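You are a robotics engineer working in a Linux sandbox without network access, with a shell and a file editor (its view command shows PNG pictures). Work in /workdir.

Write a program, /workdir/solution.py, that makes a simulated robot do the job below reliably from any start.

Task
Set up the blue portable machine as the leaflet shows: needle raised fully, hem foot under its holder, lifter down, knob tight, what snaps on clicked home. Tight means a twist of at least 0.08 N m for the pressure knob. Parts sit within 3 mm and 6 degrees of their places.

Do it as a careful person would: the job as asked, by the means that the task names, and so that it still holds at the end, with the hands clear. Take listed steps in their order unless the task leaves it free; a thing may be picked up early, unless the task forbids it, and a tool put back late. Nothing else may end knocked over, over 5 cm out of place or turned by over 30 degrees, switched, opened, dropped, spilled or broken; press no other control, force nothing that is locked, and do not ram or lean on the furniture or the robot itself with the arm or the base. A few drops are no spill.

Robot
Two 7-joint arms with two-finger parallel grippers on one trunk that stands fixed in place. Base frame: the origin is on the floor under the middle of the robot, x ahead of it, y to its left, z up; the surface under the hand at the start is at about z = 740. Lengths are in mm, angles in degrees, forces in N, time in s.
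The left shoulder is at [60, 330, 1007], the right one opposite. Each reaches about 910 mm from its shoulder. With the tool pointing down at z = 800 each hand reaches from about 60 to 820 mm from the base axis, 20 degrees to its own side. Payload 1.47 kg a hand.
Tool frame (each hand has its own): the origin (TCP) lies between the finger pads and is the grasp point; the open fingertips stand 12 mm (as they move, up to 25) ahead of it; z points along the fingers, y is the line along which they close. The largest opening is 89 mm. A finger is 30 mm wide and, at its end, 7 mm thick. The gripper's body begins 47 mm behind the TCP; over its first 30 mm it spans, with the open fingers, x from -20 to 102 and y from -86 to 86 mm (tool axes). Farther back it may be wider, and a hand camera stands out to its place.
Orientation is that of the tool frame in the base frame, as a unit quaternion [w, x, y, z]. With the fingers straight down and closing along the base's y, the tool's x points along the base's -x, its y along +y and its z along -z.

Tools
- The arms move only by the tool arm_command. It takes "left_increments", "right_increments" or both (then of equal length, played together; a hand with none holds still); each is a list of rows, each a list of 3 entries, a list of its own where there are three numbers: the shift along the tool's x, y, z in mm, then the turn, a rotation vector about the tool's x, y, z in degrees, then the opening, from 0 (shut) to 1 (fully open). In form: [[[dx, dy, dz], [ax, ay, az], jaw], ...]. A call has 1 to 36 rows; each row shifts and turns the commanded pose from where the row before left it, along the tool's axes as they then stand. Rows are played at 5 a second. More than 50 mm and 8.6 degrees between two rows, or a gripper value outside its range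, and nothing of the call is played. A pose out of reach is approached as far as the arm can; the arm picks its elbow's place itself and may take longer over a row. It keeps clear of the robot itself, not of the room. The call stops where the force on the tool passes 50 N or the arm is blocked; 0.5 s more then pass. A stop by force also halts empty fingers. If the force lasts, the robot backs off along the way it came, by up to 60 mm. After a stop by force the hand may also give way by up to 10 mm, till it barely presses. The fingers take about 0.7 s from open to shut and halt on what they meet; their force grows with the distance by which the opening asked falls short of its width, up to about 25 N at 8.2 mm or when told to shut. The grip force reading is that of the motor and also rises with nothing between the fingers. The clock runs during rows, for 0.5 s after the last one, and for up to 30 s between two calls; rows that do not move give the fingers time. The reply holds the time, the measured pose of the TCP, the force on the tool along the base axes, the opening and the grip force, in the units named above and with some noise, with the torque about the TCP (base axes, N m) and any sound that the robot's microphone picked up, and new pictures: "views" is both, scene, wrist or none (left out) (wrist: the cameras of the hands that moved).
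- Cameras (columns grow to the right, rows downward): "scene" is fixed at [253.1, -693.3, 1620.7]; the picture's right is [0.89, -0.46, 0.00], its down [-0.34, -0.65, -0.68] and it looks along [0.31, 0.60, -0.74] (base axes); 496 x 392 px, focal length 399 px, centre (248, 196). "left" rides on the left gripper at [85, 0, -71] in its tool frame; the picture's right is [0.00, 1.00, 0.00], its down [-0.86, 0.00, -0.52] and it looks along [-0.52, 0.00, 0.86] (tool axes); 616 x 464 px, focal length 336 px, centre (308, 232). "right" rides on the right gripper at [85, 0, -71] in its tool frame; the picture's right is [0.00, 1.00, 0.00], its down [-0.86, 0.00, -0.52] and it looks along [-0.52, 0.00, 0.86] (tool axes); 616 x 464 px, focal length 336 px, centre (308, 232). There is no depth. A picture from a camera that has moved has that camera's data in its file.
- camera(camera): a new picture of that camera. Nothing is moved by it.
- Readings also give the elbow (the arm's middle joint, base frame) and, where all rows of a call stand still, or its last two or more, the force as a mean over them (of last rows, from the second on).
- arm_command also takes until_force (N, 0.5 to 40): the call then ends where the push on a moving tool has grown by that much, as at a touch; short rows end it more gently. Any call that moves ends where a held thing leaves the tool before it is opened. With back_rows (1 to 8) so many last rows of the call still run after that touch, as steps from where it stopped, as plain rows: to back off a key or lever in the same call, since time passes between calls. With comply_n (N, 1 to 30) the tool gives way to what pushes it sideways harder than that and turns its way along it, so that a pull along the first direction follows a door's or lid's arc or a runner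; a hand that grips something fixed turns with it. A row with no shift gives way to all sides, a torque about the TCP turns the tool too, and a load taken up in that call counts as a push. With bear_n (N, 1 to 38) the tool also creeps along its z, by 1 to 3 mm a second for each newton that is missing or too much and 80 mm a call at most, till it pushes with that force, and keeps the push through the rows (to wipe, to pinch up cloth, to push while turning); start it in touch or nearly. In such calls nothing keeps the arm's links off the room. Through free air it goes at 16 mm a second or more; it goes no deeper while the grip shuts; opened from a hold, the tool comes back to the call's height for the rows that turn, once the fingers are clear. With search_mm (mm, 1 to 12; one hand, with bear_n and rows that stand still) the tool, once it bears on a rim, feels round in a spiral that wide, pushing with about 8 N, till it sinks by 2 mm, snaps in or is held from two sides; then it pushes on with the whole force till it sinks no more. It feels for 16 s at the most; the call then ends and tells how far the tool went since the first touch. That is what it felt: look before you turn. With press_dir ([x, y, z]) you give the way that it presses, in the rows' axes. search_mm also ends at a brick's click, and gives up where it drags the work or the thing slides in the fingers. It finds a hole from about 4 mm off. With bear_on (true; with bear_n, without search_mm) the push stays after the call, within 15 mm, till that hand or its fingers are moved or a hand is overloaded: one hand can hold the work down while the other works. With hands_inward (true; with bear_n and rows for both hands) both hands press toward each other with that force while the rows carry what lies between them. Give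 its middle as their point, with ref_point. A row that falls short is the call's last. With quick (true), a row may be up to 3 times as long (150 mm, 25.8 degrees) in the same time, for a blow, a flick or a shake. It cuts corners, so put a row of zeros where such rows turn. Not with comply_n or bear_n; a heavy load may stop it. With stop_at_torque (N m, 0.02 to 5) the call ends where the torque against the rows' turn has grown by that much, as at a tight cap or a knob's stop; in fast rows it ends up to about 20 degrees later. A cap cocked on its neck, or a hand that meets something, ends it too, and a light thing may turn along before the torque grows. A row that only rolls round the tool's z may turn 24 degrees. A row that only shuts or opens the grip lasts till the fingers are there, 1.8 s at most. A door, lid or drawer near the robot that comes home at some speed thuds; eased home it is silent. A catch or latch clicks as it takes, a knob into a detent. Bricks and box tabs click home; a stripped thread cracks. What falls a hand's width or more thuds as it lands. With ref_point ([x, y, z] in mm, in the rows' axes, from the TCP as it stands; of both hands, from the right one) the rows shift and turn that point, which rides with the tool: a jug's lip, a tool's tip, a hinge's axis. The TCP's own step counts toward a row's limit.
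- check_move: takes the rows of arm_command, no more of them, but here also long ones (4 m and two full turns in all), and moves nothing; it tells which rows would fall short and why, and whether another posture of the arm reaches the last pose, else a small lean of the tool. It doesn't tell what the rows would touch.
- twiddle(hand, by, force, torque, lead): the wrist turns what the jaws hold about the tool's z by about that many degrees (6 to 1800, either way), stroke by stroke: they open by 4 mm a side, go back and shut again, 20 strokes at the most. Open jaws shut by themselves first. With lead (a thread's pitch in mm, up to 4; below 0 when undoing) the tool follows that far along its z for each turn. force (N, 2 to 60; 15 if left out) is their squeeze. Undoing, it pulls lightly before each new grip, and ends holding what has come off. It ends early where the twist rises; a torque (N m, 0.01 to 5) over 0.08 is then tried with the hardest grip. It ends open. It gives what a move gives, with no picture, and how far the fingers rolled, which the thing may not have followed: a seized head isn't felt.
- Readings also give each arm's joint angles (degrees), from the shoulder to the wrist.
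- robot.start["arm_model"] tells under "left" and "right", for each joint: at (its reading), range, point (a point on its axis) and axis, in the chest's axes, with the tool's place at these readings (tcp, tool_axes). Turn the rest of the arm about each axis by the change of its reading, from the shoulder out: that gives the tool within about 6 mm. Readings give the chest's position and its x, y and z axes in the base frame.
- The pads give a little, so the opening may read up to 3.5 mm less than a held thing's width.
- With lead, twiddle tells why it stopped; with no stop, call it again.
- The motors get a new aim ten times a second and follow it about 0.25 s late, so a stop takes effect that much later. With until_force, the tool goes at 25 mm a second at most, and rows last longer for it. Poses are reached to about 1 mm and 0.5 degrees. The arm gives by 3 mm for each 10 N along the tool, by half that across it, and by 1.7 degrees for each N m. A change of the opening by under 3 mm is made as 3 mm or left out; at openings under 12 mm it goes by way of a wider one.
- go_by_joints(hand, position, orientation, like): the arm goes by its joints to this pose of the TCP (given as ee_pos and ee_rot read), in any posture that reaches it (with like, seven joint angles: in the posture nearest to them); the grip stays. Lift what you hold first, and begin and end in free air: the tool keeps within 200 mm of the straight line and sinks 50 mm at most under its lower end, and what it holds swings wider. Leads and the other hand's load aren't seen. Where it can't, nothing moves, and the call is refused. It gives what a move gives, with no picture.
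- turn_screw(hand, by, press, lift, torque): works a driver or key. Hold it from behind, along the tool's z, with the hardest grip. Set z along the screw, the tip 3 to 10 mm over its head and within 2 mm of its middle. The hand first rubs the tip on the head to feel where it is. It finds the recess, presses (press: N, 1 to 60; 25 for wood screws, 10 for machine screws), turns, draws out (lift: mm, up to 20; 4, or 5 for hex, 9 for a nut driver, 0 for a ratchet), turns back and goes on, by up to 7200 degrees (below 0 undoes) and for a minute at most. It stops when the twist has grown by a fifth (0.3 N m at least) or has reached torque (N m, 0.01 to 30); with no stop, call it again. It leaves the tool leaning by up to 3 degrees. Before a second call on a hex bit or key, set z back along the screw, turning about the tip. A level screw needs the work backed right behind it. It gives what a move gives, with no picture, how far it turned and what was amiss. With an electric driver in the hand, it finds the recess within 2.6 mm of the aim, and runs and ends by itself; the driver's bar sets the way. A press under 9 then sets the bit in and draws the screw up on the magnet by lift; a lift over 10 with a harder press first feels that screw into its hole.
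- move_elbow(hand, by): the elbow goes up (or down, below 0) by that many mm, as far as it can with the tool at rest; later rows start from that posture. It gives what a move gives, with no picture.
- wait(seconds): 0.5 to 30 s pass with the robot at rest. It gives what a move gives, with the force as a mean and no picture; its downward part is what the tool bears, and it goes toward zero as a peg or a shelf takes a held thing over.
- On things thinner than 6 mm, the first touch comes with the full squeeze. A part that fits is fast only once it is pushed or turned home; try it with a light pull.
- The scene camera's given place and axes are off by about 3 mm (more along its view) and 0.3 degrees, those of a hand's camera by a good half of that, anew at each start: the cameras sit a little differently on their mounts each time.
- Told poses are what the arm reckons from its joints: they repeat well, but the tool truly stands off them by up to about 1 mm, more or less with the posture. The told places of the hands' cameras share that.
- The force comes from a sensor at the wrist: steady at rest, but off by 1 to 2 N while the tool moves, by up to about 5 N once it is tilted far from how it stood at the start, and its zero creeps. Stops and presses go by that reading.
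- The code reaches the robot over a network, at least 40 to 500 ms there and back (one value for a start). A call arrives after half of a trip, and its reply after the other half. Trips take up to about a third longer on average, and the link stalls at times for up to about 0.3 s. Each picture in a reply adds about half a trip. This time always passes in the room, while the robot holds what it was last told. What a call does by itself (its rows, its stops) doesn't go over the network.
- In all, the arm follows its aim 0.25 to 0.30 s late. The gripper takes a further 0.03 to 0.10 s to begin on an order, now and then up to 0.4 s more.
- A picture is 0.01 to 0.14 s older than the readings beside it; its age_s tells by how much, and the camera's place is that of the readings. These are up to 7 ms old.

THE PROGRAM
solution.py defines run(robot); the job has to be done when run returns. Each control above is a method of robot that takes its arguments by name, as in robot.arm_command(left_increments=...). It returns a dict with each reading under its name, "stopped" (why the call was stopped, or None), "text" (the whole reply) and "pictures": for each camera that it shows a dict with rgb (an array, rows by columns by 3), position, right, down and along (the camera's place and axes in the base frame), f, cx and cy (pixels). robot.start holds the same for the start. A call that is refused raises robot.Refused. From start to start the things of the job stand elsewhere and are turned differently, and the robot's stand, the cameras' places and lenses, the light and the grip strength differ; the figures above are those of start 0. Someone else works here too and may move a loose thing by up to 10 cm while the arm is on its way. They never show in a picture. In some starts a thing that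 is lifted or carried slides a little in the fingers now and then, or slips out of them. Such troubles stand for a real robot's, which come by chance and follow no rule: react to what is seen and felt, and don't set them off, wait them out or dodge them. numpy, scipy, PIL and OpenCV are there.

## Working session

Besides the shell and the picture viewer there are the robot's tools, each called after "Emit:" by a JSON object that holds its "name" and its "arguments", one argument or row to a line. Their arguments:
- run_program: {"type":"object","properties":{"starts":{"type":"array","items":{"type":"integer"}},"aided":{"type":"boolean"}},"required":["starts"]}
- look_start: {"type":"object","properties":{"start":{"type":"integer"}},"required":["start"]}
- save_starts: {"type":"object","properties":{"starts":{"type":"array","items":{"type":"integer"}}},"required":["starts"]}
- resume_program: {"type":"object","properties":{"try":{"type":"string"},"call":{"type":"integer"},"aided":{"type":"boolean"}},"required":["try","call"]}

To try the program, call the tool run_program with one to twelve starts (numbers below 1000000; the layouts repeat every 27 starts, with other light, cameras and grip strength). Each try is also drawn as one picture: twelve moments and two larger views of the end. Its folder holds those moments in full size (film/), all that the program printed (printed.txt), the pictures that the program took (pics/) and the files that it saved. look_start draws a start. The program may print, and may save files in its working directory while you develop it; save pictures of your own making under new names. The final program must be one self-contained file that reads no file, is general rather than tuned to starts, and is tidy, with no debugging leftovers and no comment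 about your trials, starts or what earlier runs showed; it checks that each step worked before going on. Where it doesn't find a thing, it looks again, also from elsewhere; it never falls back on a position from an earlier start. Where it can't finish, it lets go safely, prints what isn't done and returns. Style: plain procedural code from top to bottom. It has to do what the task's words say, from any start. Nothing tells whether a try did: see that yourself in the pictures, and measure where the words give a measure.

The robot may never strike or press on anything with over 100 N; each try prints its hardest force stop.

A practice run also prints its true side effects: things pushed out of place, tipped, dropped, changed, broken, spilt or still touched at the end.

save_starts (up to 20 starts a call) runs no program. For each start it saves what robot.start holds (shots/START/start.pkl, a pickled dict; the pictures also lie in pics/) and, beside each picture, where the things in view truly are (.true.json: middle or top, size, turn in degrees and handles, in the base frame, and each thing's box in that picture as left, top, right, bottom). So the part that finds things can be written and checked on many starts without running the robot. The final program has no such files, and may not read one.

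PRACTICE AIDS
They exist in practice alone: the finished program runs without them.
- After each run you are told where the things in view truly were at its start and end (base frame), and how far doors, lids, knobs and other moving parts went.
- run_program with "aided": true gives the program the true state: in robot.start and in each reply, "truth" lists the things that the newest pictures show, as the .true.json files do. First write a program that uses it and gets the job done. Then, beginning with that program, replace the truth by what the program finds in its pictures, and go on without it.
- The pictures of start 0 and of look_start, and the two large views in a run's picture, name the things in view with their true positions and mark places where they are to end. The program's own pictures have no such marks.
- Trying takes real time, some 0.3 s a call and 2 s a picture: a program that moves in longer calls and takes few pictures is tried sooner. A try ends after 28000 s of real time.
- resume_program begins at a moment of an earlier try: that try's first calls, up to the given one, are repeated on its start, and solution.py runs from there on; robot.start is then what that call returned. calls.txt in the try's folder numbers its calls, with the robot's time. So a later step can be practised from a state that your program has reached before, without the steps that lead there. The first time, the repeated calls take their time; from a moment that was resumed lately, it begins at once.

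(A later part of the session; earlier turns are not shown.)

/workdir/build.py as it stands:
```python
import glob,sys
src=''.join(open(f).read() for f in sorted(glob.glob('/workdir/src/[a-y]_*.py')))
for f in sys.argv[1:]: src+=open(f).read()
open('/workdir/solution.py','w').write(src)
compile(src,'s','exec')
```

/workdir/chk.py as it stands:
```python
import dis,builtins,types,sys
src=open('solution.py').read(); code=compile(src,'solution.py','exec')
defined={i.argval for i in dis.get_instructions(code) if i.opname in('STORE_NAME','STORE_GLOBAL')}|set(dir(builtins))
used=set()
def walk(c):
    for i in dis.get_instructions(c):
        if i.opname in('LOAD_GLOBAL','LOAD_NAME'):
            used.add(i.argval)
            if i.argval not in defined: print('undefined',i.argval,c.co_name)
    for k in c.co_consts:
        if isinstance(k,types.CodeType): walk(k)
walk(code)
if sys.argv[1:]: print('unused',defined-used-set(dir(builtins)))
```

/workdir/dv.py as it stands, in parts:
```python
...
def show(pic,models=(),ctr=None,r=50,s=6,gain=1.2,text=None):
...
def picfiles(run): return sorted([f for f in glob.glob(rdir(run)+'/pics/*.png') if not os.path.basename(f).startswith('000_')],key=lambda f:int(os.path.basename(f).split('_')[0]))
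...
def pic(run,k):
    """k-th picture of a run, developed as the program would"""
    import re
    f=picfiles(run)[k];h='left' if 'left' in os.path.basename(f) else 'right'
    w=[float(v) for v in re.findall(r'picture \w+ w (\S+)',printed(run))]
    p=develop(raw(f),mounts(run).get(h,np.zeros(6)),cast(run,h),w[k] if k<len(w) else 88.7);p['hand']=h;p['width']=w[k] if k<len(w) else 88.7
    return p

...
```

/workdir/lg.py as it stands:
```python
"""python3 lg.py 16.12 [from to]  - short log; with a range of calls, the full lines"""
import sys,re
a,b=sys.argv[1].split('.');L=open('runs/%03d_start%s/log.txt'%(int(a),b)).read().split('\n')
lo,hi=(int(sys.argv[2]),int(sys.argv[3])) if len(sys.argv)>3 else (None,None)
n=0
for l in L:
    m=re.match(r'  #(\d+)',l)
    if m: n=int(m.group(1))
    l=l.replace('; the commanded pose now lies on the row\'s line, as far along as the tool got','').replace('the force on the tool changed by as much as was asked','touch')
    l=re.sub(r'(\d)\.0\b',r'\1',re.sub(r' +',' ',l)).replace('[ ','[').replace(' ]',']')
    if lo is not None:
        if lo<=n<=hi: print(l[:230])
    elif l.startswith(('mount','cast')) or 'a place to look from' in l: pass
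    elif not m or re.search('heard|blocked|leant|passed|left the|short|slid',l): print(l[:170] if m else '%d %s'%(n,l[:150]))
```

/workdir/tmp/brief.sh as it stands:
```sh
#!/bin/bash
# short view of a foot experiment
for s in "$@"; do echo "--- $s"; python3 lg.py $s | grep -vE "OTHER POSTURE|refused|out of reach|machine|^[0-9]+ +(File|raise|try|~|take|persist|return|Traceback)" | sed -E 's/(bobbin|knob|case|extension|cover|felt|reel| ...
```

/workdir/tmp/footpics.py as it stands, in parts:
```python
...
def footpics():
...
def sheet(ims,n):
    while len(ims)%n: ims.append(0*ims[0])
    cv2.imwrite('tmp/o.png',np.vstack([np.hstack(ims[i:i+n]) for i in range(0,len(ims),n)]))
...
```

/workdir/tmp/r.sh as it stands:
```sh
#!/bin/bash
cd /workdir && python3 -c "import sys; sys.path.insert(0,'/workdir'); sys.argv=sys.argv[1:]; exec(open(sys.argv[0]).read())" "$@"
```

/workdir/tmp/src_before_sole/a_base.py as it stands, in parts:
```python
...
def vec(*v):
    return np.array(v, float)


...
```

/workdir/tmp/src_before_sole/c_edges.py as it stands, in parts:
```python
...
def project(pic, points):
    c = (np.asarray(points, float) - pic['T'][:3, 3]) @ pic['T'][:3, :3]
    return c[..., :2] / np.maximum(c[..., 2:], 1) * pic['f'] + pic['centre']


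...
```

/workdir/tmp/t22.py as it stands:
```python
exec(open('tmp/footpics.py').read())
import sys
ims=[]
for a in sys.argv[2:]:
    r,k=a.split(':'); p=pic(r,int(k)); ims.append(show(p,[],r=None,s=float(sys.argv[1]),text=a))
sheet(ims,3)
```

```bash
cd /workdir; python3 build.py dev.py; python3 chk.py 1 | tail -5; tmp/r.sh tmp/t22.py 1 52.8:20 52.8:22 52.8:23 52.1:17 52.1:19 52.19:18 2>&1 | tail -3; tmp/brief.sh 52.1 | tail -8; tmp/brief.sh 52.19 | tail -8; ls runs/052_start1/pics | tail -3;  ls runs/052_start19/pics | tail -3
```

```text
unused {'start_id', 'resume', 'only'}
    f=picfiles(run)[k];h='left' if 'left' in os.path.basename(f) else 'right'
      ~~~~~~~~~~~~~^^^
IndexError: list index out of range
53 locate cover [493.8 128. 740. 0. -0. -119.9] 0.82 
68 begin_at a bare place on the table 3.2s ('right', 'cost 44', 'head -59 lean 42', 
77 locate cover [402.2 -117. 746.8 1.6 -10.8 -149.] 0.75 
82 locate cover [403.7 -113.8 745.4 -7.6 -2.3 30.7] 0.75 
86 locate cover [402.4 -116.4 746. -8.4 -1.6 30.9] 0.72 
89 locate cover [402.9 -115.6 746.3 -9.5 1.4 30.] 0.74 
95 locate cover [404.1 -113.6 745.7 -9.1 -0.4 30.1] 0.74 
95 
49 locate cover [462.1 4.6 740. 0. -0. -119.] 0.81 
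59 begin_at a bare place on the table 1.8s ('right', 'cost 43', 'head 80 lean 42', 
68 locate cover [403.4 44.7 748.4 -1.2 -11.3 169.6] 0.75 
73 locate cover [404.5 45.1 748.5 -0.8 -10.2 169.8] 0.75 
77 locate cover [403.9 45.3 745.1 7.6 -1.2 -10.] 0.70 
83 locate cover [405.5 44.9 744.8 4.8 -11.3 168.9] 0.74 
89 locate cover [404.2 46.1 746.5 8.6 3.4 -9.6] 0.74 
89 
110_left.png
117_right.json
117_right.png
101_left.png
108_right.json
108_right.png
```

```bash
cd /workdir; cat tmp/footpics.py; for r in 8 1 19; do ls runs/052_start$r/pics/*.png | grep -v scene | tail -5; done
```

```text
from dv import *
import re
def footpics():
    out=[]
    for d in sorted(glob.glob('runs/0[2-9][0-9]_*')):
        if not os.path.exists(d+'/log.txt'): continue
        r='%d.%s'%(int(d[5:8]),d.split('start')[1])
        L=open(d+'/log.txt').read()
        i=L.find('fit hem foot')
        if i<0 or int(d[5:8])<25: continue
        L=L[i:]; j=L.find('=====',10); L=L[:j] if j>0 else L
        lines=L.split('\n')
        for k,l in enumerate(lines):
            m=re.search(r'P(\d+) picture',l)
            if m:
                tag=lines[k+1].split(' ')[0]
                out.append((r,int(m.group(1)),tag,lines[k+1],lines[k+2]))
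    return out
def machine_at(r,k):
    L=printed(r); L=L[:L.find(' P%d picture'%k)]
    m=re.findall(r'marks .* M \[(.*)\] (\S+)',L)[-1]
    return flat(*map(float,m[0].split()),float(m[1]))
def rect(p,P,models=(),z=1.2,hx=26,hy=13,text=''):
    xs=np.arange(hx,-hx,-0.1); ys=np.arange(hy,-hy,-0.1)
    grid=np.stack(np.broadcast_arrays(xs[:,None],ys[None,:],z),-1)
    im=sample(p['rgb'],project(p,at(P,grid)),cv2.INTER_CUBIC)[:,:,::-1]
    im=np.clip(255*(im/255.*1.3)**0.75,0,255).astype(np.uint8).copy()
    for m in models:
        for x,y,_ in at(inv(P),on_level(p,project(p,m[:,:3]),P[2,3]+z)): cv2.circle(im,(int((hy-y)*10),int((hx-x)*10)),1,(0,255,0),-1)
    cv2.putText(im,text,(2,14),0,0.5,(0,255,255),1)
    return im
def sheet(ims,n):
    while len(ims)%n: ims.append(0*ims[0])
    cv2.imwrite('tmp/o.png',np.vstack([np.hstack(ims[i:i+n]) for i in range(0,len(ims),n)]))
def allfoot(r):
    L=printed(r); i=L.find('fit hem foot'); L=L[i:]; j=L.find('=====',10); L=L[:j]
    lines=L.split('\n'); ims=[]
    for k,l in enumerate(lines):
        m=re.search(r'#(\d+) P(\d+) picture',l)
        if not m: continue
        n=int(m.group(2)); p=pic(r,n); lean=np.degrees(np.arccos(-p['tool'][2,2]))
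        if lines[k+1].startswith('held') and lean>60:
            P=p['tool']@inv(hold(11,1,lean,2)['G'])
        elif lines[k+1].startswith('foot offset'):
            P=machine_at(r,n)@flat(47,0,BED)
        else: continue
        ims.append(rect(p,P,[placed(P,PARTS['foot']['edges'])],text='%s #%s w%.1f'%(r,m.group(1),p['width'])))
    return ims
runs/052_start8/pics/183_left.png
runs/052_start8/pics/188_right.png
runs/052_start8/pics/192_left.png
runs/052_start8/pics/198_left.png
runs/052_start8/pics/207_right.png
runs/052_start1/pics/095_left.png
runs/052_start1/pics/101_right.png
runs/052_start1/pics/106_left.png
runs/052_start1/pics/110_left.png
runs/052_start1/pics/117_right.png
runs/052_start19/pics/083_left.png
runs/052_start19/pics/089_right.png
runs/052_start19/pics/094_left.png
runs/052_start19/pics/101_left.png
runs/052_start19/pics/108_right.png
```

```bash
cd /workdir; for r in 1 19; do python3 lg.py 52.$r | grep -o 'P[0-9]* picture' | tail -5 | tr '\n' ' '; echo; done; cat dv.py
```

```text
"""offline helpers"""
import json,glob,pickle,os,sys
import numpy as np,cv2
from geo import tile
def source(names=None):
    fs=sorted(glob.glob('/workdir/src/[a-y]_*.py'))
    return ''.join(open(f).read() for f in fs)
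exec(compile(source(),'src','exec'))
def raw(f):
    f=f.replace('.png','').replace('.json','')
    d=json.load(open(f+'.json'));d['rgb']=cv2.imread(f+'.png')[:,:,::-1].copy();return d
def rawn(run,n,h='*'):
    return raw(glob.glob(f'/workdir/runs/{run:03d}_*/pics/{n:03d}_{h}.png')[0])
def simple(d,x=np.zeros(6)):
    u,s,vt=np.linalg.svd(np.array([d['right'],d['down'],d['along']]).T)
    return dict(rgb=d['rgb'],T=pose(d['position'],u@vt)@nudge(x),f=d['f'],centre=vec(d['cx']-.5,d['cy']-.5),soft=cv2.GaussianBlur(d['rgb'].astype(np.float32),(0,0),0.7),hidden=np.zeros(d['rgb'].shape[:2],np.uint8))
def show(pic,models=(),ctr=None,r=50,s=6,gain=1.2,text=None):
    if isinstance(models,np.ndarray): models=[models]
    uvs=[project(pic,m[...,:3].reshape(-1,3)) for m in models]
    if r is None:
        o=np.zeros(2);size=(int(616*s),int(464*s))
    else:
        if ctr is None: ctr=(uvs[0].max(0)+uvs[0].min(0))/2
        o=np.round(ctr)-r;size=(int(2*r*s),int(2*r*s))
    im=cv2.warpAffine(pic['rgb'][:,:,::-1],np.array([[s,0,-o[0]*s],[0,s,-o[1]*s]],float),size,flags=cv2.INTER_CUBIC)
    im=np.clip(255*(im/255.*gain)**0.8,0,255).astype(np.uint8)
    for uv,col in zip(uvs,[(0,255,0),(255,0,255),(0,255,255),(255,255,0),(0,0,255)]*9):
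        for p in np.clip((uv-o)*s,-9999,9999): cv2.circle(im,(int(round(p[0]*8)),int(round(p[1]*8))),8,col,-1,cv2.LINE_AA,3)
    if text: cv2.putText(im,str(text),(3,14),0,0.5,(0,255,255),1)
    return im
np.set_printoptions(precision=2,suppress=True,linewidth=160)
def rdir(run):
    if isinstance(run,str) and '.' in run: a,b=run.split('.'); return '/workdir/runs/%03d_start%d'%(int(a),int(b))
    return glob.glob('/workdir/runs/%03d_*'%int(run))[0]
def picfiles(run): return sorted([f for f in glob.glob(rdir(run)+'/pics/*.png') if not os.path.basename(f).startswith('000_')],key=lambda f:int(os.path.basename(f).split('_')[0]))
def printed(run): return open(rdir(run)+("/log.txt" if os.path.exists(rdir(run)+"/log.txt") else "/printed.txt")).read()
def mounts(run):
    import re
    return {h:np.array(eval(v)) for h,v in re.findall(r'mount (\w+) (\[.*\])',printed(run))}
def pic(run,k):
    """k-th picture of a run, developed as the program would"""
    import re
    f=picfiles(run)[k];h='left' if 'left' in os.path.basename(f) else 'right'
    w=[float(v) for v in re.findall(r'picture \w+ w (\S+)',printed(run))]
    p=develop(raw(f),mounts(run).get(h,np.zeros(6)),cast(run,h),w[k] if k<len(w) else 88.7);p['hand']=h;p['width']=w[k] if k<len(w) else 88.7
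    return p

def truthof(run,k=None):
    """all things seen (latest) up to picture k"""
    T={}
    for f in sorted(glob.glob(rdir(run)+'/truth_*.json'),key=lambda f:int(f.split('_')[-1][:-5])):
        for t in json.load(open(f)):
            if not any(np.allclose(t['centre'],u['centre'],atol=2) for u in T.get(t['name'],[])): T.setdefault(t['name'],[]).append(t)
    return T
def machine_truth(run):
    import re
    return flat(*eval(re.search(r'machine (\[.*\])',printed(run)).group(1)))

import functools
@functools.lru_cache(None)
def cast(run,h):
    import re
    m=re.search(r'cast %s (\[.*\])'%h,printed(run))
    if m: return np.array(eval(m.group(1)))
    f=[f for f in picfiles(run) if h in os.path.basename(f)][0]
    return colour_cast(develop(raw(f),np.zeros(6),np.zeros(3),88.7))
NAMES={'bobbin case':'case','wound bobbin':'bobbin','unwound bobbin':'bobbin','pressure knob':'knob','spool post':'post','spool felt':'felt','cotton reel':'reel','spool cap':'cap','rolled hem foot':'foot','hook cover':'cover','bed extension':'extension'}
```

```bash
cd /workdir; for r in 1 19; do grep -o 'P[0-9]* picture' runs/052_start$r/log.txt | tail -5 | tr '\n' ' '; echo; done
cat > tmp/t70.py <<'E'
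exec(open('tmp/footpics.py').read())
ims=[]
for r,c in (('52.8',(453,165)),('52.1',(403,-114)),('52.19',(404,46))):
    n=len(picfiles(r))
    for k in range(n-5,n):
        p=pic(r,k); uv=project(p,np.array([[*c,745.]]))[0]
        d=np.linalg.norm(p['T'][:3,3]-vec(*c,745)); rr=int(60*p['f']/d)
        im=show(p,[],ctr=uv,r=rr,s=150/rr,text='%s:%d'%(r,k)); ims.append(cv2.resize(im,(300,300)))
sheet(ims,5)
E
tmp/r.sh tmp/t70.py
```

```text
P10 picture P11 picture P12 picture P13 picture P14 picture 
P10 picture P11 picture P12 picture P13 picture P14 picture 
```

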